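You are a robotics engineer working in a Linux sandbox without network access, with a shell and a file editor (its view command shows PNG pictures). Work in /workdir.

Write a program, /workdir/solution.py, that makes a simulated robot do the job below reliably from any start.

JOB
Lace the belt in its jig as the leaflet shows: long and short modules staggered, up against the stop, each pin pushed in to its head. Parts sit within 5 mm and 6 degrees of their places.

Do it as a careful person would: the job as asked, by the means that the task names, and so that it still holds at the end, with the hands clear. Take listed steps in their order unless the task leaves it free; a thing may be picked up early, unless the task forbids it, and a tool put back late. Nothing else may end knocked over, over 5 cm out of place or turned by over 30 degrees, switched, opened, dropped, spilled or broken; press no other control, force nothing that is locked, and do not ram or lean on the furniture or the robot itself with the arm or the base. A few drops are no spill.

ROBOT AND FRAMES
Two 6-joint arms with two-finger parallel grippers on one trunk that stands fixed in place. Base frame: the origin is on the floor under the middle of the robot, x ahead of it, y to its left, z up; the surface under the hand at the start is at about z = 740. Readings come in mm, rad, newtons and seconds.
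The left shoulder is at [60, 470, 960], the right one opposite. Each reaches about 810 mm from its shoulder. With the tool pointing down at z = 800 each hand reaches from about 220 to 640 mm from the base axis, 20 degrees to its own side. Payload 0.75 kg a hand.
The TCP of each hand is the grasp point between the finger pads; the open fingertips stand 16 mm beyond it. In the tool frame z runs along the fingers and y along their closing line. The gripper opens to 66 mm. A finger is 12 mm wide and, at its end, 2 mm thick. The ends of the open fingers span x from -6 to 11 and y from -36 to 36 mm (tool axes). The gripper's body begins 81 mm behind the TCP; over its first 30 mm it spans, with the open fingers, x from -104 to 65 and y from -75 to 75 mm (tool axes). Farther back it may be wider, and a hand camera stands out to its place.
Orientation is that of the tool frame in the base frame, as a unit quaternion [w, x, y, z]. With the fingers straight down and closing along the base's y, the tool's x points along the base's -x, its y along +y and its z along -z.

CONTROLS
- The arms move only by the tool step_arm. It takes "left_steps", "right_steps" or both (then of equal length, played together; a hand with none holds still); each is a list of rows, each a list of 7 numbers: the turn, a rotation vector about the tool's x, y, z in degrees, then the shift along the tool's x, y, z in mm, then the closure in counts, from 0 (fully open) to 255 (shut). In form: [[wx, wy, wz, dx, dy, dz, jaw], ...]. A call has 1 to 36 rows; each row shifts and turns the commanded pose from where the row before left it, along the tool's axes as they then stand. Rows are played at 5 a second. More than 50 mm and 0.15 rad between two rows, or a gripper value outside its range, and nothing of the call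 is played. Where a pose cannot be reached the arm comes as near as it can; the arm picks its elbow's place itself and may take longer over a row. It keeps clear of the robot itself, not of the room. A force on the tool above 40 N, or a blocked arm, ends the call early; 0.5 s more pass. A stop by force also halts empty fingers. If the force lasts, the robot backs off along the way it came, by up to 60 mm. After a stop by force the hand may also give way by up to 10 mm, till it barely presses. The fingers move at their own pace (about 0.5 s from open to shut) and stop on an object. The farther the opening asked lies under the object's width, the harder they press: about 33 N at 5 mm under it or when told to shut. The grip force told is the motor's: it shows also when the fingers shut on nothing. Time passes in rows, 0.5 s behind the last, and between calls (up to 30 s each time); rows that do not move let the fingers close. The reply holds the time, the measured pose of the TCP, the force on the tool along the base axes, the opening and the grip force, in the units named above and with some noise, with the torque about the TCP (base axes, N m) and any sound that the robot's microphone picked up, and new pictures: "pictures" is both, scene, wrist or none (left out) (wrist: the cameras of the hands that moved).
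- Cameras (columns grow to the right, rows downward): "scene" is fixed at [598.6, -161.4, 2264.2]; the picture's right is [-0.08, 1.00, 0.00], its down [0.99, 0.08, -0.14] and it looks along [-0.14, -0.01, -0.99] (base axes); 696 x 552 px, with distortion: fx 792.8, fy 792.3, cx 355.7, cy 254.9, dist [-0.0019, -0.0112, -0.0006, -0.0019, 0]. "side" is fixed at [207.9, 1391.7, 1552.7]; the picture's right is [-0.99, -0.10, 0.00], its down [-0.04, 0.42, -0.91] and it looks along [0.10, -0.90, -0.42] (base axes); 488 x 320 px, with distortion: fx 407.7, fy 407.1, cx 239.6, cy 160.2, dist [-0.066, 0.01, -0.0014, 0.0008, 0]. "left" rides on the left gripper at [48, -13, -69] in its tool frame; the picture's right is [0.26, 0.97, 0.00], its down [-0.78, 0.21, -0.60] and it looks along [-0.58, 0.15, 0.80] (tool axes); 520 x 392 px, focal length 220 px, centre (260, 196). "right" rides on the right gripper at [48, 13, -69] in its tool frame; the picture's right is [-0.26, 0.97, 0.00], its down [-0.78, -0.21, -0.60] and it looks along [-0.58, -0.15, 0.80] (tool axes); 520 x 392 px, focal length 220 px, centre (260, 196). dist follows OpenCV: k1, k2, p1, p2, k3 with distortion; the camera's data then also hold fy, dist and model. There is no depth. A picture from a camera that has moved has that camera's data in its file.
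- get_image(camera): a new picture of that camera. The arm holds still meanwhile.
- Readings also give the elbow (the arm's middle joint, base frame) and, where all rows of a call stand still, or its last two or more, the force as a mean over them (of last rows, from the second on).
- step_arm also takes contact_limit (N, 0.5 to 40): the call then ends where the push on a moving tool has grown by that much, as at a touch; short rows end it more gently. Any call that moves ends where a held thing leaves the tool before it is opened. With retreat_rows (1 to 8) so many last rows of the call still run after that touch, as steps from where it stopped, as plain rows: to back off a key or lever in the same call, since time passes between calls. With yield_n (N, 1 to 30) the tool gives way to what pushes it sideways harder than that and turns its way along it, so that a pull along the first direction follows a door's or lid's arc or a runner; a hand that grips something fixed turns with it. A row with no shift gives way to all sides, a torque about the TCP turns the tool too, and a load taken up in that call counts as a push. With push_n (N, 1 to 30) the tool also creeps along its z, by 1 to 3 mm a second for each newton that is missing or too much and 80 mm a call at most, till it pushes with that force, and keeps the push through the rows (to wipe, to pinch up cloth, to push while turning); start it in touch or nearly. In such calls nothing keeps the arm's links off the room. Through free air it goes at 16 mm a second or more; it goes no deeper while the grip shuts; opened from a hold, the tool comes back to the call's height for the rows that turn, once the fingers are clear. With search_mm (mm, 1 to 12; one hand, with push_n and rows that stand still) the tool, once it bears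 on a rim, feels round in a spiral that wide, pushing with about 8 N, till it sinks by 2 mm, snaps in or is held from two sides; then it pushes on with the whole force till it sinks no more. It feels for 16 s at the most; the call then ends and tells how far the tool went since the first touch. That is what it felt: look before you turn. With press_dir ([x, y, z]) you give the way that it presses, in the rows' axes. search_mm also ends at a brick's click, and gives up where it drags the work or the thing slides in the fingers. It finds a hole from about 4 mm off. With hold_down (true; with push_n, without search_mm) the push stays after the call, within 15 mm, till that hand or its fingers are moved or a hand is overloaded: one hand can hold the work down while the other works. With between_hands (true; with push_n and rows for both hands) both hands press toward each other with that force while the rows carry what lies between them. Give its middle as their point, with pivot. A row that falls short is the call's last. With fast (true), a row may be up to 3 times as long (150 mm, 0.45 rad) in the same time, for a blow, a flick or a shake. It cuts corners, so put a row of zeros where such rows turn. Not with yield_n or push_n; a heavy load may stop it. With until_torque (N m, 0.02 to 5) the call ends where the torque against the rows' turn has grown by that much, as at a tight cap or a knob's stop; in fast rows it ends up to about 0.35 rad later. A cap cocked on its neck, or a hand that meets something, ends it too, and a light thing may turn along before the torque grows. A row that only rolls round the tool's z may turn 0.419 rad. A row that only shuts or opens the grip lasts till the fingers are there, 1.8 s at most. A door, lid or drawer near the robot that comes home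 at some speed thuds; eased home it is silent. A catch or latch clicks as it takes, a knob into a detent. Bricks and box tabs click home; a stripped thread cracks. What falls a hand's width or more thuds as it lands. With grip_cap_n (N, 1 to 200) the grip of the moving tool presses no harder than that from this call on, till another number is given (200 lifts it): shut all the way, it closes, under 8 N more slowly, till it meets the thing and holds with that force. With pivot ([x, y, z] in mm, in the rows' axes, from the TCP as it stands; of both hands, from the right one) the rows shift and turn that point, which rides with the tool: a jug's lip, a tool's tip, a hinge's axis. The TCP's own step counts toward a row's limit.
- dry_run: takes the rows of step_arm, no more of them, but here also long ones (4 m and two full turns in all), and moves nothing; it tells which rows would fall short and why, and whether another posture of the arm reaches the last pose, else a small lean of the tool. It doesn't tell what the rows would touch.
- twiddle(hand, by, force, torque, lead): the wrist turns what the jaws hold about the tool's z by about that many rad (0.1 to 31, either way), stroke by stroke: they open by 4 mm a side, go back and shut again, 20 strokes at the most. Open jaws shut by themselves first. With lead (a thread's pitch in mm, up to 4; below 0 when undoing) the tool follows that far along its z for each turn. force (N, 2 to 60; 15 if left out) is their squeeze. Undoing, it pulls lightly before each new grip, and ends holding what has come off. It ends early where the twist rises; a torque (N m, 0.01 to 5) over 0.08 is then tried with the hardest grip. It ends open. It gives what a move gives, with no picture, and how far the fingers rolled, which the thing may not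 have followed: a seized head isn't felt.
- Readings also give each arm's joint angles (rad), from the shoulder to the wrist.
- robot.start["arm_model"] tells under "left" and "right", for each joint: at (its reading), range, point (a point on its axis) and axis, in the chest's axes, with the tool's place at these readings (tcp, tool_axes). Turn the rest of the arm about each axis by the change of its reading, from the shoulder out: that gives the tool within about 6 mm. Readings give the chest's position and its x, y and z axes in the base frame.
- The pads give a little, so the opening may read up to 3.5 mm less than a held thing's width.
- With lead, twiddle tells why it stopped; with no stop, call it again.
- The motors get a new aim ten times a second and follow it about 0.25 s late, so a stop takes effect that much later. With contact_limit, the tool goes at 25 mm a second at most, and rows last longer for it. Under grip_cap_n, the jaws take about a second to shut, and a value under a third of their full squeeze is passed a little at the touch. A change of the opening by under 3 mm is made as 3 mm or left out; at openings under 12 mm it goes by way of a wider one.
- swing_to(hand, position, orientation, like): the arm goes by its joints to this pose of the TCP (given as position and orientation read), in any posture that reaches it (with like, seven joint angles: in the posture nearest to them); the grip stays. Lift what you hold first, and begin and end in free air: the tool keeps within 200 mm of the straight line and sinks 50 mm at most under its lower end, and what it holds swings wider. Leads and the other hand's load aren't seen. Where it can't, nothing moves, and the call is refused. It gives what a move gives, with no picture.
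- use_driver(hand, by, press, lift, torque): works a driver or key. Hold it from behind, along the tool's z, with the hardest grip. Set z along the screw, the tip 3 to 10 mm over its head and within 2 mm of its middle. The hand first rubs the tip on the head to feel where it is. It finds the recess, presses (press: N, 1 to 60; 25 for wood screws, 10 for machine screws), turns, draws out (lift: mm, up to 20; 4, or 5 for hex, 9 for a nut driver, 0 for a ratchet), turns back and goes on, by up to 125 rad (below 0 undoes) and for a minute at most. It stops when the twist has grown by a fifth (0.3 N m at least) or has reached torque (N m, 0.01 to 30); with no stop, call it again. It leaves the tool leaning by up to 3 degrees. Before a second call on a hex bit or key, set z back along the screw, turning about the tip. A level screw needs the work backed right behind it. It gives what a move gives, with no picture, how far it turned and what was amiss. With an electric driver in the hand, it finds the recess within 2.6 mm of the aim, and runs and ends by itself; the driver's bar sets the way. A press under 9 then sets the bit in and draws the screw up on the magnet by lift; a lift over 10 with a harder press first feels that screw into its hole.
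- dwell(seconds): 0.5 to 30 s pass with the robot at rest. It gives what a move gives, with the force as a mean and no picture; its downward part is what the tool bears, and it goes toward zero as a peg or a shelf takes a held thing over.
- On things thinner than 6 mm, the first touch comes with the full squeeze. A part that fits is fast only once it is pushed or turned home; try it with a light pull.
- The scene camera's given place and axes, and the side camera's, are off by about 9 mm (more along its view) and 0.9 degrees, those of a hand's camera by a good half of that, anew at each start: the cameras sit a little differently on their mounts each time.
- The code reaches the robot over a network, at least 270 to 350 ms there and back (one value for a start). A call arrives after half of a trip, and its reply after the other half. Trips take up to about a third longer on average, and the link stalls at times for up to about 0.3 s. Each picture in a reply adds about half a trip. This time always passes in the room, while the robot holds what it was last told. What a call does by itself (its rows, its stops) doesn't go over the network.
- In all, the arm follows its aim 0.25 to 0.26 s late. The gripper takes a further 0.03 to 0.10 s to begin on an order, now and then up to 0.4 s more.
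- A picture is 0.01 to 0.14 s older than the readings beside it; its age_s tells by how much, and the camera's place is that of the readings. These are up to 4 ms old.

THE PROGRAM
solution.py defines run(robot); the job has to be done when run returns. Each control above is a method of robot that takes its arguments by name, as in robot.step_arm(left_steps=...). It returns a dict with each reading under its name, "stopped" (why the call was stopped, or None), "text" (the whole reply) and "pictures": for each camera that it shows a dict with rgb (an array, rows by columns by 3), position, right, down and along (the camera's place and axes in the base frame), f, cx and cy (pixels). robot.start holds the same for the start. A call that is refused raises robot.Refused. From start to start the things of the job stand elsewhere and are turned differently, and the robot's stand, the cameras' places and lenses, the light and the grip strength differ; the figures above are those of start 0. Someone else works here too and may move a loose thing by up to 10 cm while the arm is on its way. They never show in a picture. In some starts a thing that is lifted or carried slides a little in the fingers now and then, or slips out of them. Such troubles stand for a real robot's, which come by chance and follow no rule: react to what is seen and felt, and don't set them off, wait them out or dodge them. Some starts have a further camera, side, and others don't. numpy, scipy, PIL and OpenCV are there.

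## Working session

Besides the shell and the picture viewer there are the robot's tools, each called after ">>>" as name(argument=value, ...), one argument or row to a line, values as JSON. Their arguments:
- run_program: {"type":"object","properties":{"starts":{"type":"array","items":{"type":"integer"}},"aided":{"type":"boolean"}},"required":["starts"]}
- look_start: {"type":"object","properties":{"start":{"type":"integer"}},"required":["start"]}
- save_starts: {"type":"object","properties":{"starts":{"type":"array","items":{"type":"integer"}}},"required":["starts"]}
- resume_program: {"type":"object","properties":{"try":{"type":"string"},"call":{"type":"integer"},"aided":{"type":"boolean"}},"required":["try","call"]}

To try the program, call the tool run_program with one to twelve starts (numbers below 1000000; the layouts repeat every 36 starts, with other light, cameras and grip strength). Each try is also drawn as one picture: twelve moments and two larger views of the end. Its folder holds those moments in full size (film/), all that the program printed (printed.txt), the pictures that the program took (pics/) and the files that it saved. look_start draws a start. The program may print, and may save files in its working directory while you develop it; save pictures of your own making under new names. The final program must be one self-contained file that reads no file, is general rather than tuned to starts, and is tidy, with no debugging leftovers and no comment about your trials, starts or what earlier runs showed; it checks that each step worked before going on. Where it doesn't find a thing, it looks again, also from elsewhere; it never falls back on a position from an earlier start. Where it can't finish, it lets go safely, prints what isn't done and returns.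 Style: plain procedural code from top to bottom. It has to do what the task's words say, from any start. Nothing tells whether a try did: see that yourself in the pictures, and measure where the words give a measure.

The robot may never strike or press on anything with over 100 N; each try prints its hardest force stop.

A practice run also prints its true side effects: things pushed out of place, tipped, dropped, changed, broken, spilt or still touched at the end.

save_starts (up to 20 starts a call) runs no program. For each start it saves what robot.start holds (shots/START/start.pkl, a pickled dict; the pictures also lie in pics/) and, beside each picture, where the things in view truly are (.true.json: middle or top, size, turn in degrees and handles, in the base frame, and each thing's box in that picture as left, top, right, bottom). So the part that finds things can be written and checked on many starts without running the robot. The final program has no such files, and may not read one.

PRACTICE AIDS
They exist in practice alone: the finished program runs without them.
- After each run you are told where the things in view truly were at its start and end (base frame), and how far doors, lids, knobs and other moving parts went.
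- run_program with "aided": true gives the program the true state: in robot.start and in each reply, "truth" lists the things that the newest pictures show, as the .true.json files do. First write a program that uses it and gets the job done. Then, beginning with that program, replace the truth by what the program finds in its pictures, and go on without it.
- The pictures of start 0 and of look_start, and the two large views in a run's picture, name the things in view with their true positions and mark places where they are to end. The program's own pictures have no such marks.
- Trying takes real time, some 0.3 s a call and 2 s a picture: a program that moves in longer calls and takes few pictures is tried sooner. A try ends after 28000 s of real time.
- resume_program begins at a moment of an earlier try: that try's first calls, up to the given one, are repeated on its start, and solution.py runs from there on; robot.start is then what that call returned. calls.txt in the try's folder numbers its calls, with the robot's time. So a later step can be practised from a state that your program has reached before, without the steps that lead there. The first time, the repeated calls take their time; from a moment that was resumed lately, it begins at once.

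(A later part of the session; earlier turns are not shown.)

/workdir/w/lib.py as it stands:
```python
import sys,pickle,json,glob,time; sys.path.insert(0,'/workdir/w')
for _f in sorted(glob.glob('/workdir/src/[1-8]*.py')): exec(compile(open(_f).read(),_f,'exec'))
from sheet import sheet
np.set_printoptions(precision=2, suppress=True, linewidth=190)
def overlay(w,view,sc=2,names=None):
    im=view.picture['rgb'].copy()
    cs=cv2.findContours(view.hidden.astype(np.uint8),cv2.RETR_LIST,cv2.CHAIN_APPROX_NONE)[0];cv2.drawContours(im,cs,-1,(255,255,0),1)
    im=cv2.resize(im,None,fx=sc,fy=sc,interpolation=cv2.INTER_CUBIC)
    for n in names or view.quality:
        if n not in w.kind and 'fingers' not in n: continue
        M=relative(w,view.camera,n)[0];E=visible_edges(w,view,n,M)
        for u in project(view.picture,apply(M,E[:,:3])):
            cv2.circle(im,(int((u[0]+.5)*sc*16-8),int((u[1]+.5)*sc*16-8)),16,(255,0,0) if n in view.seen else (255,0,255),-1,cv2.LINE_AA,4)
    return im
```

```bash
cd /workdir && cat src/80_job.py
```

```text
# ---------------------------------------------------------------- getting the parts

def views_of_bench(w):
    """The scene camera's view with the arms aside in two ways, then the hands' views as they pass over the bench."""
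    for left, right in ((40, 90), (80, 60)):
        park(w, "left", left)
        park(w, "right", right)
        yield snapshot(w, "scene")
    for hand, lanes in (("right", (-250, -70, 90, -450, -700)), ("left", (90, 270))):
        set_opening(w, hand, PINCH_OPENING)
        for y, x in product(lanes, (330, 490)):
            azimuth = np.degrees(np.arctan2(y - w.arm[hand].shoulder[1], x))
            tool = lying(x, y, TABLE + 170, azimuth + 90) @ pinch(0, (0, 0, 0))
            if can_work_at(w, hand, tool, 0.02):
                travel(w, hand, tool, TABLE + 170)
                yield snapshot(w, hand)
        park(w, hand, 40)


def search(w, kinds):
    """Look over the bench until the jig and all loose things of these kinds are found."""
    for name in [name for kind in kinds for name in loose(w, kind)]:
        del w.kind[name], w.missed[name]
    for view in views_of_bench(w):
        if view.camera == "scene camera":
            scene = view
        if "jig" in w.kind:
            measure(w, view, "jig", 80.0)
        elif not find_jig(w, view):
            continue
        find_leaflet(w, scene)
        for kind in kinds:
            find_loose(w, view, kind)
        if not any(missing(w, kind) for kind in kinds):
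            break
    w.unfound.update({kind: missing(w, kind) for kind in kinds})


def supply(w, kind):
    """The loose things of one kind, searched for anew if one has gone astray or none is known."""
    if missing(w, kind) > w.unfound[kind] or not loose(w, kind):
        search(w, [kind])
    return loose(w, kind)


def wake(w):
    """Learn from the fingers where the hand cameras sit, and take over the arms where they stand."""
    for hand in HANDS:
        measure(w, new_view(w, hand, w.robot.start["pictures"][hand]), hand + " fingers", 80.0)
        take_command(w, hand)


def get_bearings(w):
    """Find everything, then learn where the hand cameras sit and how far the right arm's readings are off."""
    search(w, ("long", "short", "pin"))
    if "jig" not in w.kind:
        raise Trouble("the jig was not found")
    stations = [(80, -150, 140, 180), (60, -170, 100, 90), (70, -130, 70, 20), (70, -190, 70, 40), (90, -200, 120, 130)]
    value, cov, agreeing = dict(w.value), w.cov.copy(), 0
    for enough, station in product((3, 2), stations):
        tool = where(w, "jig") @ lying(*station) @ pinch(10, (0, 0, 0))
        if agreeing < enough and can_work_at(w, "right", tool, 0.05):
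            travel(w, "right", tool, TABLE + 150)
            view, agreeing = look(w, "right"), agreeing + 1
            if "jig" not in view.seen or view.quality["jig"] < SURE_FIT:
                w.value, w.cov, agreeing = dict(value), cov.copy(), 0
    if agreeing < 2:
        raise Trouble("the right hand's views of the jig do not agree")
    for hand in HANDS:
        set_opening(w, hand, PINCH_OPENING)
        measure(w, snapshot(w, hand), hand + " fingers", 80.0)


def fetch_module(w, kind, grip):
    """Get a module of this kind into the right hand, first of all one that lies in the jig; returns its name."""
    names = supply(w, kind)
    names = [name for name in names if over_plate(w, where(w, name), 30)] or names
    for _ in range(4):
        names.sort(key=lambda name: (w.missed[name] // 2, norm(where(w, name)[:2, 3] - w.arm["right"].shoulder[:2])))
        points = upper_sides(w)
        for name in names:
            tools = {half: where(w, name) @ turn("z", half) @ grip for half in (0, 180)}
            halves = [half for half in tools if can_work_at(w, "right", tools[half], 0.06, points)]
            if halves and w.missed[name] < 3:
                park(w, "left", 40)
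                take(w, "right", name, max(halves, key=lambda half: joints_for(w, "right", tools[half])[4]), grip)
                return name
        if not (any(w.missed[name] < 6 and bring_near(w, name, grip) for name in names)
                or any(drag_near(w, name) for name in names)):
            break
    w.unfound[kind] = -1
    raise Trouble(f"no {kind} module was found within reach")


def size_up(w, name):
    """Look at a loose pin from both sides, for its height, its slope and the end that has the head."""
    set_opening(w, "right", FULL_OPENING)
    loosen(w, name, amounts(2, 2, 1, 0, 0.5, 1.0))
    widths = np.zeros(2)
    for aside, half in product((-35, 35), (0, 180)):
        place = lying(*where(w, name)[:3, 3], heading(where(w, name)))
        tool = place @ shift(0, aside, 65) @ turn("z", half) @ pin_grip(30)
        if abs(wrap(heading(inv(where(w, "jig")) @ place) + half)) <= 90 and can_work_at(w, "right", tool, 0.02):
            travel(w, "right", tool, TABLE + 90)
            view = locate(w, "right", name)
            widths = np.maximum(widths, [end_width(w, view, name, end) for end in (-1, 1)])
    if widths[0] > max(widths[1], 8.3) or widths[0] < 4 < widths[1] < 7.7:
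        put(w, name, where(w, name) @ turn("z", 180), amounts(3, 2, 2, 0, 1, 1))


def fetch_pin(w, hinge):
    """Get a pin into the right hand, first the one that lies most in the way of this hinge; returns its name."""
    names, beside = supply(w, "pin"), inv(mouth(w, hinge) @ shift(x=150))
    names.sort(key=lambda name: (w.missed[name] // 2, norm(apply(beside @ where(w, name), (-60, 0, 0)) * (0.2, 1, 0))))
    for name in names:
        size_up(w, name)
        points, at = upper_sides(w, name), where(w, name) @ shift(x=PIN_REACH - PIN_HALF)
        room = at[2, 3] - ground(points, at, (10, 12))
        for tilt in (30, 20, 10) if room > 9 else (20, 10, 30):
            grip = pin_grip(tilt, np.clip(room - heel(tilt), 1.0, 5.5))
            if can_work_at(w, "right", where(w, name) @ grip, 0.05, points[points[:, 2] > at[2, 3] - room + 1]):
                take(w, "right", name, 0, grip, (35, 17))
                return name
    w.unfound["pin"] = -1
    raise Trouble("no pin was found within reach")


# ---------------------------------------------------------------- laying the rows

def slot(row, side):
    """Kind and place in the jig of the left (0) or right (1) module of a row, counted from the stop."""
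    kind = ("long", "short")[(row + side) % 2]
    half = CELLS[kind] * CELL / 2
    return kind, shift(BELT_WIDTH - half if side else half, -HINGE - RADIUS - PITCH * row)


def displacement(w, name, row, side):
    """A module's pose as seen from its place in the belt."""
    return inv(where(w, "jig") @ slot(row, side)[1]) @ where(w, name)


def aim(w, row, side):
    """Where a module fits best between the rail and the modules that lie there already."""
    kind, place = slot(row, side)
    first = int(place[0, 3] / CELL - CELLS[kind] / 2)
    lows = [displacement(w, w.laid[row, 0], row, 0)[0, 3] - 1 if side else -1.2]
    highs, depths = [], [0.0] * (row == 0)
    for before in (0, 1) if row else ():
        other, other_place = slot(row - 1, before)
        for cell in range(0, CELLS[other], 2):
            tip = np.array([knuckle_x(other, cell), -HINGE - RADIUS, 0])
            x, y, _ = apply(displacement(w, w.laid[row - 1, before], row - 1, before), tip) - tip
            number = int((other_place[0, 3] + tip[0]) / CELL) - first
            if 0 <= number < CELLS[kind]:
                lows.append(x - 1)
                depths.append(y)
            if 0 < number <= CELLS[kind]:
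                highs.append(x + 1)
    x = (max(lows) + min(highs)) / 2 if row else max(lows) + 1.1
    return where(w, "jig") @ place @ shift(x, np.mean(depths))


def grip_for(w, row, side):
    """A grip with which the right arm works well at this place in the belt."""
    kind, place = slot(row, side)
    for margin, cell, tilt in product((0.08, 0.02), range(CELLS[kind] // 2, -side, -2), (10, 14, 6, 18, 2, 24, 30)):
        tools = [where(w, "jig") @ place @ shift(*at) @ knuckle_grip(kind, cell, tilt)
                 for at in ((0, 3, 0), (5, -40, 0), (6, -50, 30))]
        if all(joints_for(w, "right", tool, margin) is not None for tool in tools):
            return knuckle_grip(kind, cell, tilt)
    raise Trouble("the right arm cannot work in the jig")


def jostle(w, row):
    """Allow for the modules of a row and of the one before having been pushed a little."""
    for (other_row, _), name in w.laid.items():
        if row - 1 <= other_row <= row:
            loosen(w, name, amounts(0.6, 0.6, 0, 0, 0, 0.6))


def slide_in(w, name, row, side):
    """Slide the held module into its place, drawing back whenever its knuckles meet those of the row before."""
    front, tolerance = shift(y=HINGE + RADIUS, z=RADIUS), amounts(0.45, 1.3, 1.2, 2.0, 1.0, 0.9)
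    before = -17.5 if row else -5.0

    def tool_at(x, y, z):
        return aim(w, row, side) @ shift(x, y, z) @ inv(w.value[name])

    def depth():
        return (inv(aim(w, row, side) @ front) @ where(w, name) @ front)[1, 3]

    x, y, _ = (inv(aim(w, row, side)) @ where(w, name))[:3, 3]
    beside_rail = -slot(row, side)[1][0, 3] - 70
    if y > -30 and x < beside_rail + 40 and joints_for(w, "right", tool_at(beside_rail, -60, 30)) is not None:
        travel(w, "right", tool_at(beside_rail, -60, 30), where(w, "right")[2, 3])
    travel(w, "right", tool_at(6, -48, CARRY_HEIGHT - JIG_HEIGHT), where(w, "right")[2, 3])
    check_load(w, "right")
    move(w, "right", [tool_at(5, -32, 9), tool_at(2.5, before - 5, 3)], 10.0)
    check_load(w, "right")
    for _ in range(8):
        if row:
            settle(w, "right", w.value[name] @ front, aim(w, row, side) @ shift(0, before, 1.5) @ front, tolerance)
            move(w, "right", [tool_at(0, before + 8, 1.5)], 3.0, touching=True)
            if depth() < -12:
                jostle(w, row)
                check_load(w, "right")
        for beyond in (2.0, 3.5, 5.0) if depth() > -12.3 else ():
            move(w, "right", [tool_at(0, beyond, 1.0)], 3.0, touching=True)
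            jostle(w, row)
            check_load(w, "right")
            if depth() > -0.5:
                return move(w, "right", [tool_at(0, 0.3, 0.3)], 3.0, touching=True)
            if depth() < -6:
                break
        move(w, "right", [tool_at(0, before - 1, 1.5)], 6.0, touching=True)
    raise Trouble(f"{name} does not slide into its place")


def seating(w, row, side):
    """The twist by which a laid module lies off the place where it fits."""
    return to_twist(inv(aim(w, row, side)) @ where(w, w.laid[row, side]))


def astray(w, row, side):
    return np.abs(seating(w, row, side) / amounts(2.5, 6, 3, 3, 3, 5)).max() > 1


def gap(w, row, side):
    """How far the worse end of a laid module stands back from where it fits."""
    off = seating(w, row, side)
    return abs(off[5]) * half_size(slot(row, side)[0])[0] - off[1]


def lay_module(w, row, side):
    """See to it that a module lies at this place in the belt and that its row is pushed up."""
    if (row, side) in w.laid and astray(w, row, side):
        del w.laid[row, side]
    if (row, side) not in w.laid:
        name = fetch_module(w, slot(row, side)[0], grip_for(w, row, side))
        slide_in(w, name, row, side)
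        jostle(w, row)
        release(w, "right", TABLE + JIG_HEIGHT)
        w.laid[row, side] = name
    for laid_side in range(side + 1):
        if not astray(w, row, laid_side) and gap(w, row, laid_side) > 1.2:
            tamp(w, row, laid_side)
    if astray(w, row, side):
        raise Trouble(f"{w.laid[row, side]} did not stay in its place")


def tamp(w, row, side):
    """Push a laid module toward the stop with the open fingers in its rear gaps."""
    name, grip = w.laid[row, side], shift(z=1) @ grip_for(w, row, side)
    set_opening(w, "right", PINCH_OPENING)
    travel(w, "right", where(w, name) @ shift(0, -16, 22) @ grip, TABLE + 80)
    look(w, "right")
    behind = where(w, name) @ shift(y=-15) @ grip
    move(w, "right", [behind], 8.0)
    settle(w, "right", np.eye(4), behind, amounts(2, 1.5, 1.5, 2, 2, 2), 3)
    room = max(-seating(w, row, side)[1], 0) + max(-displacement(w, w.laid[0, side], 0, side)[1, 3], 0)
    move(w, "right", [where(w, name) @ shift(y=6.5 + room) @ grip], 4.0, touching=True)
    move(w, "right", [shift(z=z) @ behind for z in (0, 40)], 10.0, touching=True)
    jostle(w, row)
    look(w, "right")


# ---------------------------------------------------------------- the pins

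def mouth(w, hinge):
    """The open end of a hinge's bore, with x pointing out of the belt."""
    first, second = (apply(inv(where(w, "jig")) @ where(w, w.laid[row, 1]),
                           (CELLS[slot(row, 1)[0]] * CELL / 2 - 0.5, y, RADIUS))
                     for row, y in ((hinge + 1, HINGE), (hinge, -HINGE)))
    return where(w, "jig") @ shift(first[0], 0.7 * first[1] + 0.3 * second[1], RADIUS)


def thread(w, name, hinge):
    """Put the point of the held pin through the first knuckles, with its head a little high at first."""
    point, tolerance = shift(x=-PIN_HALF), amounts(1.5, 0.5, 0.6, 30, 1.0, 0.8)

    def pin_at(depth, z=0.0):
        return mouth(w, hinge) @ shift(-depth, 0, z) @ turn("y", -np.interp(depth, (10, 40), (1.4, 0.5))) @ inv(point)

    def tool_at(*at):
        return pin_at(*at) @ inv(w.value[name])

    def miss(*at):
        return to_twist(inv(pin_at(*at) @ point) @ where(w, name) @ point)

    travel(w, "right", tool_at(-14, 22), where(w, "right")[2, 3])
    check_load(w, "right")
    move(w, "right", [tool_at(-16, 3), tool_at(-9)], 8.0)
    check_load(w, "right")
    for z in (0, -1.3, 1.3, -2.6, 2.6):
        for _ in range(3):
            settle(w, "right", w.value[name] @ point, pin_at(-3.5, z) @ point, tolerance)
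            check_load(w, "right")
            if np.abs(miss(-3.5, z) / tolerance).max() < 1.3:
                break
        inward = -mouth(w, hinge)[:3, 0]
        if push_along(w, [tool_at(depth, z) for depth in (7, 17)], inward, 4.5):
            jostle(w, hinge + 1)
            look(w, "right")
            room = (inv(mouth(w, hinge)) @ where(w, "right") @ shift(z=TIP_Z))[0, 3] - 10
            if (miss(17)[0] < 4.5 and gap(w, hinge + 1, 1) < 2.5
                    and push_along(w, [tool_at(17 + room * share) for share in (0.5, 1)], inward, 8.0)):
                w.threaded.add(hinge)
                del w.kind[name]
                w.parent[name] = w.arm["right"].held = None
                return set_opening(w, "right", 14.0)
        move(w, "right", [tool_at(depth) for depth in (0, -7)], 5.0, touching=True)
        jostle(w, hinge + 1)
        loosen(w, name, amounts(1.0, 0.1, 0.5, 0, 1.0, 0.2), shift(x=PIN_REACH - PIN_HALF))
        check_load(w, "right")
        if gap(w, hinge + 1, 1) > 2.5:
            break
    raise Trouble(f"{name} does not enter its hinge")


def beside_hinge(w, hinge, out, z, tilt):
    """The tool facing the belt's open side, its fingertips out from the mouth of a hinge and z over the bore."""
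    return mouth(w, hinge) @ shift(out, 0, z) @ turn("z", 90) @ pinch(tilt, (0, 0, 0))


def standing_out(w, hinge):
    """Look down on a hinge's mouth and measure how far a pin stands out of it, head included; 0 without a pin."""
    travel(w, "right", beside_hinge(w, hinge, 2, 22, 30), TABLE + JIG_HEIGHT + RADIUS + 36)
    set_opening(w, "right", 2 * PINCH_OPENING)
    jostle(w, hinge + 1)
    view = look(w, "right")
    x, y = np.mgrid[0:130:0.2, -20:20:0.5]
    grid = np.stack([x, y, np.full_like(x, HEAD_RADIUS)], -1)
    pixels = project(view.picture, apply(inv(where(w, view.camera)) @ mouth(w, hinge), grid)).astype(np.float32)
    red, _, blue = cv2.remap(balanced(view.picture["rgb"]), pixels, None, cv2.INTER_LINEAR).transpose(2, 0, 1)
    pin = (blue - red > 0.25 * (blue + red) + 4) & (np.abs(y) < 3.6 + 0.12 * x)
    along = np.r_[0.0, x[pin.sum(1) >= 5, 0]]
    return along[np.argmax(np.r_[np.diff(along) > 3, True])]


def feed(w, hinge, out, most_lag):
    """Pinch a pin that stands far out and carry it in until the fingers are at the belt."""
    start, tip = min(out - 30, 68), shift(z=TIP_Z)
    set_opening(w, "right", PINCH_OPENING)
    move(w, "right", [beside_hinge(w, hinge, start, z, 30) for z in (12, -5.5)], 10.0)
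    settle(w, "right", tip, beside_hinge(w, hinge, start, -5.5, 30) @ tip, amounts(2, 0.8, 2, 2, 3, 2), 3)
    set_opening(w, "right", 0.0)
    if w.arm["right"].opening < 2:
        w.threaded.discard(hinge)
        raise Trouble("the pin is not in its hinge")
    tools = [beside_hinge(w, hinge, x, -5.5, 30) for x in np.linspace(start, 10, int(start / 13) + 1)[1:]]
    push_along(w, tools, -mouth(w, hinge)[:3, 0], most_lag)
    drive(w, "right", [w.arm["right"].joints], touching=True)
    set_opening(w, "right", 14.0)


def push_home(w, hinge, out, most_lag, beyond, z):
    """Push on the head with the shut fingers, their tips z over the bore, until it meets the belt."""
    front = 5.1
    start = beside_hinge(w, hinge, out + front + 6, z, 10)
    set_opening(w, "right", 0.0)
    move(w, "right", [shift(z=22) @ start, start], 12.0)
    settle(w, "right", shift(z=TIP_Z), start @ shift(z=TIP_Z), amounts(2.5, 0.8, 1.2, 2, 3, 2), 3)
    steps = np.linspace(out + 3, HEAD_THICK - beyond, int(out / 13) + 2)[1:]
    push_along(w, [beside_hinge(w, hinge, x + front, z, 10) for x in steps], -mouth(w, hinge)[:3, 0], most_lag)
    back = shift(*7 * mouth(w, hinge)[:3, 0]) @ where(w, "right")
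    move(w, "right", [back, shift(z=25) @ back], 10.0, touching=True)


def lace_pin(w, hinge):
    """See to it that a hinge has a pin and that the pin is in to its head."""
    w.laced.discard(hinge)
    out = standing_out(w, hinge) if hinge in w.threaded and (hinge + 1, 1) in w.laid else 0.0
    if out < 2:
        for side in (0, 1) if max(w.laid)[0] == hinge + 1 else ():
            lay_module(w, hinge + 1, side)
        thread(w, fetch_pin(w, hinge), hinge)
        out = standing_out(w, hinge)
    for setbacks in range(5):
        while out > HEAD_THICK + 0.8 + 0.3 * setbacks:
            if out > 75:
                feed(w, hinge, out, 9.0 + 3 * setbacks)
            else:
                push_home(w, hinge, out, 9.0 + 3 * setbacks, 1.5 + setbacks, (-3, -1, -6, 0, -8)[setbacks])
            before, out = out, standing_out(w, hinge)
            if out > before - 5:
                break
        if 2 < out <= HEAD_THICK + 0.8 + 0.3 * setbacks:
            return w.laced.add(hinge)
        if out > 10:
            for side in (0, 1):
                tamp(w, max(w.laid)[0], side)
            out = standing_out(w, hinge)
    raise Trouble(f"pin {hinge + 1} is not in to its head")


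# ---------------------------------------------------------------- the job

def close_up(w):
    """See to it that the first row is up against the stop."""
    for _ in range(3):
        for side in (0, 1):
            jostle(w, 0)
            travel(w, "right", shift(z=45) @ where(w, w.laid[0, side]) @ grip_for(w, 0, side), TABLE + 100)
            if w.laid[0, side] not in look(w, "right").seen:
                raise Trouble("the first row is not seen at the stop")
            if displacement(w, w.laid[0, side], 0, side)[1, 3] < -1.0:
                tamp(w, ROWS - 1, side)
                break
        else:
            return
    raise Trouble("the belt does not stay up against the stop")


def persist(w, step, *arguments):
    """Repeat a step until it goes through; after each mishap the hands let go and rise."""
    for remaining in range(ATTEMPTS, 0, -1):
        try:
            return step(w, *arguments)
        except (Trouble, w.robot.Refused) as trouble:
            print(f"Mishap: {trouble}.")
            clear_hands(w)
            if remaining == 1:
                raise


def clear_hands(w):
    for hand, _ in product(HANDS, range(2)):
        try:
            let_go(w, hand)
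        except (Trouble, w.robot.Refused) as trouble:
            print(f"Mishap: {trouble}.")


def run(robot):
    w = new_world(robot)
    steps = [("finding the parts", get_bearings)]
    for row in range(ROWS):
        steps += [(f"row {row + 1} {HANDS[side]} module", lay_module, row, side) for side in (0, 1)]
        steps += [(f"pin {row}", lace_pin, row - 1)] * (row > 0)
    steps += [(f"check of pin {hinge + 1}", lace_pin, hinge) for hinge in range(ROWS - 1)]
    steps += [("check at the stop", close_up)]
    try:
        wake(w)
        while steps:
            persist(w, *steps[0][1:])
            del steps[0]
        for hand in HANDS:
            persist(w, park, hand, 0)
    except (Trouble, robot.Refused):
        clear_hands(w)
    undone = ", ".join(step[0] for step in steps)
    print(f"Not done: {undone}." if steps else "The belt is laced and up against the stop.")
```

```bash
cd /workdir && sed -n 118,400p src/10_head.py; cat src/20_find.py src/50_search.py
```

```text
# ---------------------------------------------------------------- finding things in a picture

def stated_camera(picture):
    axes = np.array([picture["right"], picture["down"], picture["along"]]).T
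    return pose(picture["position"], Rotation.from_matrix(axes).as_matrix())


def project(picture, points):
    """Pixels of points that are given in the camera's frame."""
    flat = points[..., :2] / np.maximum(points[..., 2:], 1.0)
    if picture.get("dist") is not None:
        k1, k2, p1, p2, k3 = picture["dist"]
        x, y = flat[..., 0], flat[..., 1]
        r2 = np.minimum(x * x + y * y, 2.0)
        gain = 1 + r2 * (k1 + r2 * (k2 + r2 * k3))
        flat = np.stack([x * gain + 2 * p1 * x * y + p2 * (r2 + 2 * x * x),
                         y * gain + 2 * p2 * x * y + p1 * (r2 + 2 * y * y)], -1)
    return flat * [picture["f"], picture.get("fy", picture["f"])] + [picture["cx"] - 0.5, picture["cy"] - 0.5]


def balanced(rgb):
    """The picture with exposure and colour cast taken out, by the wood of the table."""
    image = cv2.GaussianBlur(rgb.astype(np.float32), (0, 0), 0.7)
    pixels = image[::3, ::3].reshape(-1, 3)
    red, green, blue = pixels.T
    wood = pixels[(red > 1.1 * green) & (red < 1.7 * green) & (green > 1.06 * blue) & (red > 45)]
    if len(wood) < 200:
        return image
    wood = wood[wood[:, 0] >= np.percentile(wood[:, 0], 35)]
    return image * (TABLE_COLOUR / np.median(wood, axis=0))


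def contrast(image, channel):
    """A mix of colours in which such things are brighter than their surroundings."""
    return image @ np.array(COLOUR_MIX[channel], np.float32)


def is_ivory(red, green, blue):
    """Tells the colour of the long modules from the bluish grey of the short ones."""
    return green > 190 + 600 * (blue / max(red, 1) - 1)


def outline(kind):
    """Rectangles (x0, x1, y0, y1) that make up a thing from above, and the height of that outline."""
    if kind == "jig":
        return [(-FENCE_WIDTH, 0, -JIG_LENGTH, 0), (-FENCE_WIDTH, JIG_WIDTH, 0, FENCE_WIDTH)], FENCE_HEIGHT - 2
    if kind == "pin":
        return [(2 - PIN_HALF, PIN_HALF, -PIN_RADIUS, PIN_RADIUS),
                (PIN_HALF - HEAD_THICK, PIN_HALF, -HEAD_RADIUS, HEAD_RADIUS)], 0.0
    half = (CELLS[kind] * CELL - 1) / 2
    boxes = [(-half, half, -BODY, BODY)]
    for cell in range(CELLS[kind]):
        x, side = knuckle_x(kind, cell), 1 if cell % 2 else -1
        boxes.append((x - KNUCKLE / 2, x + KNUCKLE / 2, 0, side * (HINGE + RADIUS - 1)))
    return boxes, THICK


def knuckle_x(kind, cell):
    """Middle of a knuckle; even cells point away from the stop, odd ones toward it."""
    return (cell + 0.5 - CELLS[kind] / 2) * CELL


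def stencil(kind, degrees, grid):
    """The turned outline as an image (rows along x), centred on the thing's origin."""
    corners = [apply(turn("z", degrees), [(a, c, 0), (b, c, 0), (b, d, 0), (a, d, 0)])[:, 1::-1]
               for a, b, c, d in outline(kind)[0]]
    half = int((np.abs(corners).max() + 10) / grid)
    size = 2 * half + 1
    image = np.zeros((4 * size, 4 * size), np.uint8)
    for corner in corners:
        cv2.fillConvexPoly(image, np.round((corner / grid + half) * 4 + 1.5).astype(np.int32), 255)
    return cv2.resize(image, (size, size), interpolation=cv2.INTER_AREA).astype(np.float32) / 255


def detect(picture, camera, kind, level, region, hidden=None, grid=2.0):
    """Things of one kind that lie at a level within region (x0, x1, y0, y1): [(score, pose)], best first."""
    xs, ys = np.arange(region[0], region[1], grid), np.arange(region[2], region[3], grid)
    plane = np.stack([*np.meshgrid(xs, ys, indexing="ij"), np.full((len(xs), len(ys)), level + outline(kind)[1])], -1)
    points = apply(inv(camera), plane)
    pixels = project(picture, points).astype(np.float32)
    view = cv2.remap(balanced(picture["rgb"]), pixels, None, cv2.INTER_LINEAR)
    clear = np.ones(picture["rgb"].shape[:2], np.float32) if hidden is None else (~hidden).astype(np.float32)
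    clear = cv2.remap(clear, pixels, None, cv2.INTER_NEAREST) * (points[..., 2] > 20).astype(np.float32)
    value = contrast(view, {"jig": "fence", "pin": "pin"}.get(kind, "module"))
    low, high = {"jig": (10, 60), "pin": (15, 90), "long": (35, 130), "short": (30, 90)}[kind]
    value = np.clip((value - low) / (high - low), 0, 1) * clear
    angles = {"jig": np.arange(-135, -44, 1.5), "pin": np.arange(-180, 180, 2.5)}.get(kind, np.arange(-180, 0, 5.0))
    best, best_angle = np.zeros_like(value), np.zeros_like(value)
    for angle in angles:
        shape = stencil(kind, angle, grid)
        window = cv2.dilate((shape > 0.3).astype(np.float32), np.ones((int(14 / grid) | 1,) * 2, np.uint8))

        def total(image, weight):
            return cv2.filter2D(image, -1, weight, borderType=cv2.BORDER_CONSTANT)

        count, inside = total(clear, window) + 1e-3, total(clear, shape)
        plain, square = total(value, window), total(value * value, window)
        spread = np.maximum(square - plain * plain / count, 0) + 0.006 * window.sum()
        model = np.maximum(total(clear, shape * shape) - inside * inside / count, 0) + 1.0
        score = (total(value, shape) - plain * inside / count) / np.sqrt(spread * model)
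        score *= np.clip(inside / shape.sum(), 0, 1) ** 0.4
        best_angle[score > best] = angle
        best = np.maximum(best, score)
    found = []
    while best.max() > 0.5 and len(found) < 12:
        i, j = np.unravel_index(best.argmax(), best.shape)
        place, score = lying(xs[i], ys[j], level, best_angle[i, j]), best[i, j]
        near = np.abs(apply(inv(place), plane)[..., :2])
        best[(near < {"jig": (999, 999), "pin": (110, 12), "long": (80, 34), "short": (36, 34)}[kind]).all(-1)] = 0
        if kind in CELLS:
            body = (near < (CELLS[kind] * CELL / 2 - 5, 8)).all(-1) & (clear > 0)
            if not body.any() or is_ivory(*np.median(view[body], axis=0)) != (kind == "long"):
                continue
        found.append((float(score), place))
    return found


# ---------------------------------------------------------------- searching

def loose(w, kind):
    return [name for name in w.kind if w.kind[name] == kind and name not in w.laid.values() and not w.parent[name]]


def missing(w, kind):
    """How many things of a kind are neither in the belt nor known to lie somewhere."""
    return (ROWS - 1 - len(w.laced) if kind == "pin" else ROWS) - list(w.kind.values()).count(kind)


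def over_plate(w, place, margin=0.0):
    x, y = (inv(where(w, "jig")) @ place)[:2, 3]
    return -margin < x < JIG_WIDTH + margin and -JIG_LENGTH - margin < y < margin


def half_size(kind):
    return (PIN_HALF, HEAD_RADIUS) if kind == "pin" else (CELLS[kind] * CELL / 2, HINGE + RADIUS)


def upper_sides(w, but=None):
    """Points all over the upper sides of the jig and of the things that lie about."""
    points = []
    for name, kind in w.kind.items():
        if name != but and not w.parent[name]:
            top = {"jig": FENCE_HEIGHT, "pin": PIN_RADIUS}.get(kind, THICK)
            boxes = [(*box, top) for box in outline(kind)[0]] + [(0, JIG_WIDTH, -JIG_LENGTH, 0, 0)] * (kind == "jig")
            grids = [np.mgrid[x0:x1:(2 + (x1 - x0) // 3) * 1j, y0:y1:(2 + abs(y1 - y0) // 3) * 1j, z:z:1j]
                     for x0, x1, y0, y1, z in boxes]
            points.append(apply(where(w, name), np.hstack([grid.reshape(3, -1) for grid in grids]).T))
    return np.vstack(points)


def ground(points, place, half):
    """Height of the highest of the points, or of the table, under a rectangle at this place."""
    under = (np.abs(apply(inv(lying(*place[:3, 3], heading(place))), points)[:, :2]) < half).all(1)
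    return points[under, 2].max(initial=TABLE)


def resting(kind, place, points):
    """The pose in which a module at this place comes to rest on the table and on the points."""
    upright, (x, y) = lying(*place[:2, 3], 0, heading(place)), np.subtract(half_size(kind), (1, 4))
    props = apply(inv(upright), points)
    props = np.vstack([props[(np.abs(props[:, :2]) < (x, y)).all(1)], list(product((-x, x), (-y, y), (TABLE,)))])
    plane = linprog((0, 0, 1), -np.c_[props[:, :2], np.ones(len(props))], -props[:, 2], bounds=(None, None)).x
    pitch, roll = np.degrees(np.arctan(plane[:2]))
    return upright @ shift(z=plane[2]) @ turn("y", -pitch) @ turn("x", roll)


def along_ray(eye, place, level):
    """A sighting of a module moved along the line of sight to another level."""
    ray = eye - place[:3, 3] - (0, 0, THICK)
    return shift(*ray * (level - place[2, 3]) / ray[2]) @ place


def ways_to_lie(w, view, name, kind, place):
    """Poses, each with its spread, that a thing may have where it was sighted; the likeliest comes first."""
    if kind == "pin":
        return [(place, amounts(900, 900, 9, 0, 4, 30)), (place, amounts(900, 900, 14, 0, 10, 30))]
    ways = [(place, amounts(900, 900, 0.05, 0.05, 0.05, 30))]
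    if kind == "jig":
        return ways
    eye, points = where(w, view.camera)[:3, 3], upper_sides(w, name)
    for (x, y), level in product(((0, 0), (5, 0), (-5, 0), (0, 5), (0, -5)), TABLE + np.arange(0, 37, 6)):
        guess = resting(kind, along_ray(eye, place, level) @ shift(x, y), points)
        if abs(guess[2, 3] - level) < 5 and all(norm((guess - way)[2] / (0.1, 0.15, 1, 5)) > 1 for way, _ in ways):
            ways.append((guess, amounts(900, 900, 3, 7, 5, 30)))
    buried = ground(points, place, np.subtract(half_size(kind), (8, 16))) > place[2, 3] + 1
    return ways[1:] + ways[:1] if buried else ways


def taken(w, kind, place, but=None):
    """Whether a sighting falls on a thing of its kind that is known already, or on the belt."""
    for name, other in w.kind.items():
        offset = np.abs((inv(where(w, name)) @ place)[:2, 3])
        if name != but and (other == kind or kind in CELLS and name in w.laid.values()):
            if (offset < ((90, 9) if kind == "pin" else (half_size(other)[0], 22))).all():
                return True
    return False


def sightings(w, view, kind, region, but=None):
    """Scores and rough poses of the things of one kind that a view shows, leaving out known ones."""
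    camera, found = where(w, view.camera), []
    for height in (PIN_REST,) if kind == "pin" else (0,) if view.camera == "scene camera" else (0, 15, 30):
        for score, place in detect(view.picture, camera, kind, TABLE + height, region, view.hidden):
            if kind in CELLS:
                on_plate = along_ray(camera[:3, 3], place, TABLE + JIG_HEIGHT)
                place = on_plate if over_plate(w, on_plate) else along_ray(camera[:3, 3], place, TABLE)
            if not taken(w, kind, place, but):
                found.append((score, place))
    return sorted(found, key=lambda sighting: -sighting[0])


def anchor(w, view, name, kind, place, afresh=True):
    """Take a rough pose as a measurement, then fit the edges for each way in which the thing may lie there."""
    start = best = GOOD_FIT, w.value, w.cov, w.kind
    doubt = 2.0 if view.camera == "scene camera" else 4.0
    for guess, spread in ways_to_lie(w, view, name, kind, place):
        from_camera = inv(where(w, view.camera)) @ guess
        ray = np.r_[inv(from_camera)[:3, 3], 0, 0, 0] / norm(from_camera[:3, 3])
        information = np.diag(np.r_[1, 1, 1, 0, 0, (doubt / np.radians(2.5)) ** 2]) - np.outer(ray, ray)
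        sighting = SimpleNamespace(place=from_camera, information=information / doubt ** 2, pull=np.zeros(6))
        w.value, w.cov, w.kind = dict(w.value), w.cov.copy(), {**w.kind, name: kind}
        if afresh or guess is not place:
            put(w, name, guess, spread)
        update(w, view.camera, name, sighting, np.zeros((6, 6)))
        if measure(w, view, name, 40.0) and view.quality[name] >= best[0]:
            best = view.quality[name], w.value, w.cov, w.kind
        _, w.value, w.cov, w.kind = start
        if best[0] >= SURE_FIT:
            break
    view.quality[name], w.value, w.cov, w.kind = best
    return best is not start


def end_width(w, view, name, end):
    """How wide the picture shows a pin at its point (end = -1) or at its head (end = 1)."""
    grid = [[(end * (PIN_HALF - x), y, 0) for y in np.arange(-8, 8.1, 0.25)] for x in np.arange(-4, 12, 0.5)]
    pixels = project(view.picture, apply(relative(w, view.camera, name)[0], grid)).astype(np.float32)
    blue = cv2.remap(view.channels[CHANNELS.index("pin")], pixels, None, cv2.INTER_LINEAR)
    return (blue > max(0.45 * blue.max(), 30)).sum(1).max() * 0.25


def spot(w, view, name):
    """Find a thing that a hand camera does not show where it was expected."""
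    kind, guess, jac = w.kind[name], where(w, name), relative(w, view.camera, name)[1]
    x, y = guess[:2, 3]
    ranked = []
    for score, place in sightings(w, view, kind, (x - 210, x + 210, y - 210, y + 210), name):
        place = place @ turn("z", 180 * (abs(wrap(heading(place) - heading(guess))) > 90))
        ranked.append((norm(place[:2, 3] - (x, y)) + abs(wrap(heading(place) - heading(guess))) - 150 * score, place))
    camera_known = np.trace((jac @ w.cov @ jac.T)[:2, :2]) < 12 ** 2
    return any(anchor(w, view, name, kind, place, camera_known) for _, place in sorted(ranked, key=lambda r: r[0])[:3])


def find_jig(w, view):
    found = detect(view.picture, where(w, view.camera), "jig", TABLE + JIG_HEIGHT, BENCH, view.hidden)
    return any(score > 0.65 and anchor(w, view, "jig", "jig", place) for score, place in found[:1])


def find_loose(w, view, kind):
    """Enter the loose things of one kind that a view shows and that are not known yet."""
    camera = where(w, view.camera)
    x, y = camera[:2, 3]
    region = BENCH if view.camera == "scene camera" else (x - 250, x + 250, y - 250, y + 250)
    for score, place in sightings(w, view, kind, region):
        moved = where(w, view.camera) @ inv(camera) @ place
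        place = along_ray(where(w, view.camera)[:3, 3], lying(*moved[:3, 3], heading(moved)), place[2, 3])
        if score > 0.7 and missing(w, kind) > 0 and not taken(w, kind, place):
            name = next(name for name in (f"{kind} {number}" for number in range(1, 9)) if name not in w.kind)
            anchor(w, view, name, kind, place @ turn("z", 180 * (kind == "pin" and place[1, 0] > 0)))


def find_leaflet(w, view):
    """Points, in the jig's frame, on the leaflet, which stands beyond the stop and leans away from the robot."""
    corner = where(w, "jig")[:3, 3]
    xs, ys = corner[0] + np.arange(15, 240, 3.0), corner[1] + np.arange(-600, 450, 3.0)
    plane = np.stack([*np.meshgrid(xs, ys, indexing="ij"), np.full((len(xs), len(ys)), TABLE)], -1)
    pixels = project(view.picture, apply(inv(where(w, view.camera)), plane)).astype(np.float32)
    paper = (cv2.remap(view.channels[CHANNELS.index("module")], pixels, None, cv2.INTER_LINEAR) > 62).astype(np.uint8)
    paper = cv2.morphologyEx(paper, cv2.MORPH_CLOSE, np.ones((2, 2), np.uint8))
    shapes = cv2.findContours(paper, cv2.RETR_EXTERNAL, cv2.CHAIN_APPROX_SIMPLE)[0]
    if not shapes:
        return
    paper = cv2.drawContours(np.zeros_like(paper), [max(shapes, key=cv2.contourArea)], -1, 1, -1)
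    paper = cv2.morphologyEx(paper, cv2.MORPH_OPEN, cv2.getStructuringElement(cv2.MORPH_ELLIPSE, (13, 13)))
    columns = np.flatnonzero(paper.any(0))
    if len(columns) < 40:
        return
    front = np.c_[xs[paper.argmax(0)[columns]], ys[columns]]
    inner = front[len(front) // 4:-len(front) // 4]
    line = np.polyfit(inner[:, 1], inner[:, 0], 1)
    foot = front[np.abs(front[:, 0] - np.polyval(line, front[:, 1])) < 8, 1]
    lean = np.array([0.55, -0.55 * line[0], 1.0])
    points = [np.array([np.polyval(line, y), y, TABLE]) + height * lean
              for y in np.linspace(foot[0] - 8, foot[-1] + 8, 36) for height in range(0, 271, 10)]
    w.leaflet = apply(inv(where(w, "jig")), points)


def look(w, hand, sought=None):
    """Take a picture with a hand camera and measure all that it shows; search for the sought thing."""
    view, held = snapshot(w, hand), w.arm[hand].held
    if held:
        slides = [amounts(*slide) for slide in SLIDES["pin" if w.kind[held] == "pin" else "module"]]
        follow(w, view, held, 20.0, slides, inv(w.value[held]) @ shift(z=TIP_Z - 4))
    saved = dict(w.value), w.cov.copy()
    if sought and not (measure(w, view, sought, 16.0) and view.quality[sought] >= SURE_FIT):
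        w.value, w.cov = saved
        view.seen.discard(sought)
        measure_around(w, view, sought)
        if not spot(w, view, sought):
            measure(w, view, sought, 16.0)
    measure_around(w, view, sought)
    return view
```

```bash
cd /workdir && cat src/90_dev.py; cat w/extra.py; cat w/t46.py; ls runs | tail -8; ls runs/034_start17
```

```text
# ================================================================ development only
import pickle, time, sys, os, traceback
np.set_printoptions(precision=1, suppress=True, linewidth=220, sign=" ")
DEV = SimpleNamespace(calls=0, pics=0, reply=None, cpu=time.process_time(), stop=None, resume=None, views=[], moves=[], w=None, verbose=1, most=1400, shown=16, test=None, drops={})
_print, _log = print, open("log.txt", "w")


def print(*a, **k):
    k["flush"] = True
    _print(*a, **k, file=_log)


class Spy:
    def __init__(self, robot):
        self.robot, self.start, self.Refused = robot, robot.start, robot.Refused

    def __getattr__(self, name):
        def call(**kw):
            DEV.calls += 1
            if DEV.calls > DEV.most:
                raise Halt
            reply = getattr(self.robot, name)(**kw)
            DEV.reply = reply
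            text = reply.get("text", "")
            if reply.get("stopped"):
                print(f"  !! call {DEV.calls} {name} stopped: {reply['stopped']}")
            for line in text.splitlines():
                if "sound" in line.lower() or "heard" in line.lower() or "short" in line.lower().split(":")[0]:
                    print(f"  !! call {DEV.calls}: {line[:200]}")
            return reply
        return call


def _deg(m):
    t = to_twist(m)
    return np.r_[t[:3], np.degrees(t[3:])]


def _wrap(name, before=None, after=None):
    f = globals()[name]

    def g(*a, **k):
        if before:
            before(*a, **k)
        r = f(*a, **k)
        if after:
            after(r, *a, **k)
        return r
    globals()[name] = g


def _after_look(view, w, hand, sought=None):
    DEV.pics += 1
    held = w.arm[hand].held
    jig = inv(where(w, "jig"))
    text = ""
    if held:
        m = jig @ where(w, held)
        if w.kind[held] == "pin":
            m = m @ shift(x=-PIN_HALF)
        text = f"{held} in jig {_deg(m)} hand {_deg(w.value[held])[:3]}"
    elif sought in w.kind:
        text = f"{sought} at {where(w, sought)[:3, 3]} {heading(where(w, sought)):.1f} slope {np.degrees(np.arcsin(where(w, sought)[2, 0])):.1f}"
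    q = " ".join(f"{n.replace('ong ', '').replace('hort ', '').replace('in ', '')}{'=' if n in view.seen else '!'}{int(v * 100)}" for n, v in view.quality.items())
    print(f"  look {DEV.pics} c{DEV.calls} {hand[0]} {sys._getframe(2).f_code.co_name}/{sys._getframe(3).f_code.co_name} {text} o={w.arm[hand].opening} | {q}")
    marks = []
    for n in view.quality:
        if n in w.kind:
            M = relative(w, view.camera, n)[0]
            marks.append((n, n in view.seen, project(view.picture, apply(M, visible_edges(w, view, n, M)[:, :3])).astype(np.float32)))
    state = {k: v for k, v in vars(w).items() if k != "robot"}
    state["cov"] = w.cov.astype(np.float32)
    pickle.dump(dict(n=DEV.pics, hand=hand, picture={**view.picture, "rgb": cv2.imencode(".jpg", view.picture["rgb"], [1, 97])[1]}, marks=marks,
                     value=dict(w.value), kind=dict(w.kind), parent=dict(w.parent), joints=w.arm[hand].joints, truth=DEV.reply.get("truth")), open("views.pkl", "ab"))


def _before_drive(w, hand, goals, *a, **k):
    DEV.from_ = w.arm[hand].joints, np.c_[w.arm[hand].drift, np.sqrt(w.arm[hand].drift_variance)]


def _after_drive(r, w, hand, goals, speed=30.0, touching=False):
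    arm = w.arm[hand]
    DEV.moves.append((DEV.calls, hand, DEV.from_[0], goals, arm.joints, DEV.from_[1], touching, speed, DEV.reply.get(hand + "_force")))
    if DEV.verbose > 1:
        print(f"    drive c{DEV.calls} way {(goals[-1] - (goals[-2] if len(goals) > 1 else DEV.from_[0])) * 1e3} miss {(arm.joints - goals[-1]) * 1e3} F {DEV.reply.get(hand + '_force')}")


class Halt(Exception):
    pass


def _checkpoint(label):
    def f(w, *a):
        print(f"== {label} {a} call {DEV.calls} t={DEV.reply['time_s'] if DEV.reply and 'time_s' in DEV.reply else 0} cpu={time.process_time() - DEV.cpu:.0f}", flush=True)
        pickle.dump(({k: v for k, v in vars(w).items() if k != "robot"}, DEV.calls, DEV.pics), open(f"state_{DEV.calls}.pkl", "wb"))
        if DEV.stop == (label, *a):
            raise Halt
    return f


def _belt(r, w, *a):
    print("   belt", " ".join(f"{k[0]}{'LR'[k[1]]}{_deg(displacement(w, n, *k))[[0, 1, 5]]}" for k, n in w.laid.items()))


def _note(text):
    print(text)
    DEV.notes.append(f"c{DEV.calls} {text.strip()}")


def _grip_text(grip):
    return f"tip {apply(grip, (0, 0, TIP_Z))} tilt {np.degrees(np.arccos(-grip[2, 2])):.0f} close {heading(grip @ turn('z', 90)):.0f}"


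DEV.notes, DEV.outs = [], {}
_wrap("look", after=_after_look)
_wrap("drive", _before_drive, _after_drive)
_wrap("lay_module", _checkpoint("lay"), _belt)
_wrap("lace_pin", _checkpoint("pin"), _belt)
_wrap("close_up", _checkpoint("close"), _belt)
_wrap("search", after=lambda r, w, kinds: (_note if any(missing(w, k) for k in kinds) else print)(f"  search {kinds} missing {[missing(w, k) for k in kinds]} " + str({n: where(w, n)[:2, 3].round().tolist() for k in kinds for n in loose(w, k)})))
_wrap("take", lambda w, hand, name, half, grip, *a: print(f"  take {hand} {name} {where(w, name)[:3, 3]} {heading(where(w, name)):.0f} half {half} {_grip_text(grip)}"))
_wrap("clear_hands", lambda w: DEV.notes.append(f"c{DEV.calls} MISHAP " + (f"SLIP {[a.held for a in w.arm.values()]} z {[round(where(w, a.held)[2, 3]) for a in w.arm.values() if a.held]}" if "held thing left" in str(sys.exc_info()[1]) else str(sys.exc_info()[1]))))
_wrap("drag_near", lambda w, n: _note(f"  drag {n} {where(w, n)[:3, 3]}"), lambda r, w, n: _note(f"  dragged {r} {where(w, n)[:3, 3]} {heading(where(w, n)):.0f}"))
_wrap("spot", after=lambda r, w, v, n: print("  spot", n, r, n in w.kind and _deg(where(w, n))))
_wrap("end_width", after=lambda r, w, v, n, e: print(f"  width {n} {e} {r}"))
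_wrap("tamp", lambda w, *a: _note(f"  tamp {a} {_deg(from_twist(seating(w, *a)))}"))
_wrap("standing_out", after=lambda r, w, h: (print(f"  out {h} {r:.1f}"), DEV.outs.setdefault(h, []).append(round(float(r), 1))))
_wrap("push_along", after=lambda r, w, t, way, lag: r or _note(f"  LAG {(t[-1] - where(w, 'right'))[:3, 3] @ way:.1f} to go"))
_wrap("settle", lambda *a: setattr(DEV, "c0", DEV.calls), lambda r, *a: DEV.verbose > 1 and print(f"    settle {DEV.calls - DEV.c0} calls worst {r:.2f}"))
_run, _new_world, _wake, _bearings, _lay, _lace = run, new_world, wake, get_bearings, lay_module, lace_pin


def new_world(robot):
    if DEV.resume:
        state, DEV.calls, DEV.pics = pickle.load(open(DEV.resume, "rb"))
        DEV.w = SimpleNamespace(robot=robot, **{"missed": Counter(), **state})
    else:
        DEV.w = _new_world(robot)
    return DEV.w


def wake(w):
    if not DEV.resume:
        _wake(w)


def get_bearings(w):
    if not DEV.resume:
        _bearings(w)
    if DEV.test:
        test, DEV.test = DEV.test, None
        test(w)


_slide = slide_in


def slide_in(w, name, row, side):
    at = DEV.drops.pop((row, side), None)
    if at:
        place = where(w, "jig") @ shift(at[0], at[1])
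        if len(at) > 2:
            other = min(loose(w, at[2]), key=lambda n: norm(where(w, n)[:2, 3] - w.arm["right"].shoulder[:2]))
            place = shift(at[0], at[1]) @ where(w, other)
        travel(w, "right", lying(*place[:2, 3], TABLE + CARRY_HEIGHT, heading(where(w, "jig")) + 8) @ inv(w.value[name]), where(w, "right")[2, 3])
        set_opening(w, "right", 20.0)
        set_opening(w, "right", 0.0)
        truth = w.robot.get_image(camera="scene").get("truth") or []
        _note(f"  DROP {name} {at} " + str([(t["centre"], t["yaw"], t["tilt"]) for t in truth if "module" in t["name"] and norm(np.subtract(t["centre"][:2], place[:2, 3])) < 60]))
        raise Trouble("test drop")
    _slide(w, name, row, side)


def test_drag(w):
    names = sorted(loose(w, "long") + loose(w, "short"), key=lambda n: -min(norm(where(w, n)[:2, 3] - w.arm[h].shoulder[:2]) for h in HANDS))
    for n in names[:3]:
        try:
            drag_near(w, n)
        except Trouble as t:
            _note(f"trouble {t}")
            clear_hands(w)
    raise Halt


def lay_module(w, row, side):
    if (row, side) not in w.laid or sys._getframe(1).f_code.co_name != "persist" or row == max(w.laid)[0] and row - 1 not in w.threaded:
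        _lay(w, row, side)


def lace_pin(w, hinge):
    if hinge not in w.laced or len(w.laced) == 4:
        _lace(w, hinge)


def run(robot):
    t0 = time.time()
    try:
        _run(Spy(robot))
    except Halt:
        pass
    except Exception:
        _print("CRASH", traceback.format_exc()[-600:])
    pickle.dump(DEV.moves, open("moves.pkl", "wb"))
    w = DEV.w
    _print("NOTES", *[n[:110] for n in DEV.notes[:DEV.shown]], len(DEV.notes), sep="\n  ")
    _print("OUTS", DEV.outs)
    _print(f"END calls {DEV.calls} pics {DEV.pics} real {time.time() - t0:.0f}s cpu {time.process_time() - DEV.cpu:.0f}s laid {len(w.laid)} laced {len(w.laced)} zero", w.value["right zero"] * 1e3, w.value["left zero"] * 1e3)


#OPTIONS
_mv = move
def move(w, hand, tools, speed=30.0, touching=False):
    if sys._getframe(1).f_code.co_name == "drag_near" and touching:
        for t in tools:
            _mv(w, hand, [t], speed, touching)
            loosen(w, "short 1", amounts(3, 3, 0, 0, 0, 3))
            look(w, hand)
            _note(f"tip in module {apply(inv(where(w, 'short 1')) @ where(w, hand), (TIP_BACK, 0, TIP_Z))} goal z {apply(t, (TIP_BACK, 0, TIP_Z))[2]:.1f} at {where(w, 'short 1')[:2, 3]} F {DEV.moves[-1][8]}")
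        raise Halt
    _mv(w, hand, tools, speed, touching)
DEV.resume="/workdir/w/s.pkl"
# how far can a module be dragged from; and how often a moved one lies farther
exec(open('/workdir/w/lib.py').read())
rng=np.random.default_rng(0);D=[]
for k in range(36):
    T=json.load(open(glob.glob(f'shots/{k}/**/*scene.true.json',recursive=True)[0]));T=T if isinstance(T,list) else T['things']
    for t in T:
        if 'module' in t['name']:
            a=rng.uniform(0,6.28,200);r=rng.uniform(50,100,200);p=np.array(t['centre'][:2])+np.c_[r*np.cos(a),r*np.sin(a)]
            D+=list(np.minimum(norm(p-(60,470),axis=1),norm(p-(60,-470),axis=1)))
D=np.array(D);print([(d,round((D>d).mean()*100,2)) for d in (700,720,730,740,750,760,770)])
start=pickle.load(open('shots/17/start.pkl','rb'));w=new_world(SimpleNamespace(start=start));put(w,'jig',lying(530,-200,758,-90),np.zeros(6));w.kind['jig']='jig'
class Go(Exception): pass
def park(*a): raise Go
for kind in ('short','long'):
  row=[]
  for yaw in (-90,-60,-30,0,30,60):
    best=0
    for r in range(720,800,5):
        put(w,'m',lying(60+r*np.cos(.54),-470+r*np.sin(.54),740,yaw),np.zeros(6));w.kind['m']=kind;t0=time.time()
        try: drag_near(w,'m');break
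        except Go: best=r
    row.append(best)
  print(kind,row,time.time()-t0)
029_start16
029_start17
029_start18
030_start17
031_start17
032_start17
033_start17
034_start17
calls.txt
film
film.png
log.txt
moves.pkl
pics
printed.txt
solution.py
state_532.pkl
state_547.pkl
state_566.pkl
state_581.pkl
state_596.pkl
state_611.pkl
state_626.pkl
views.pkl
```

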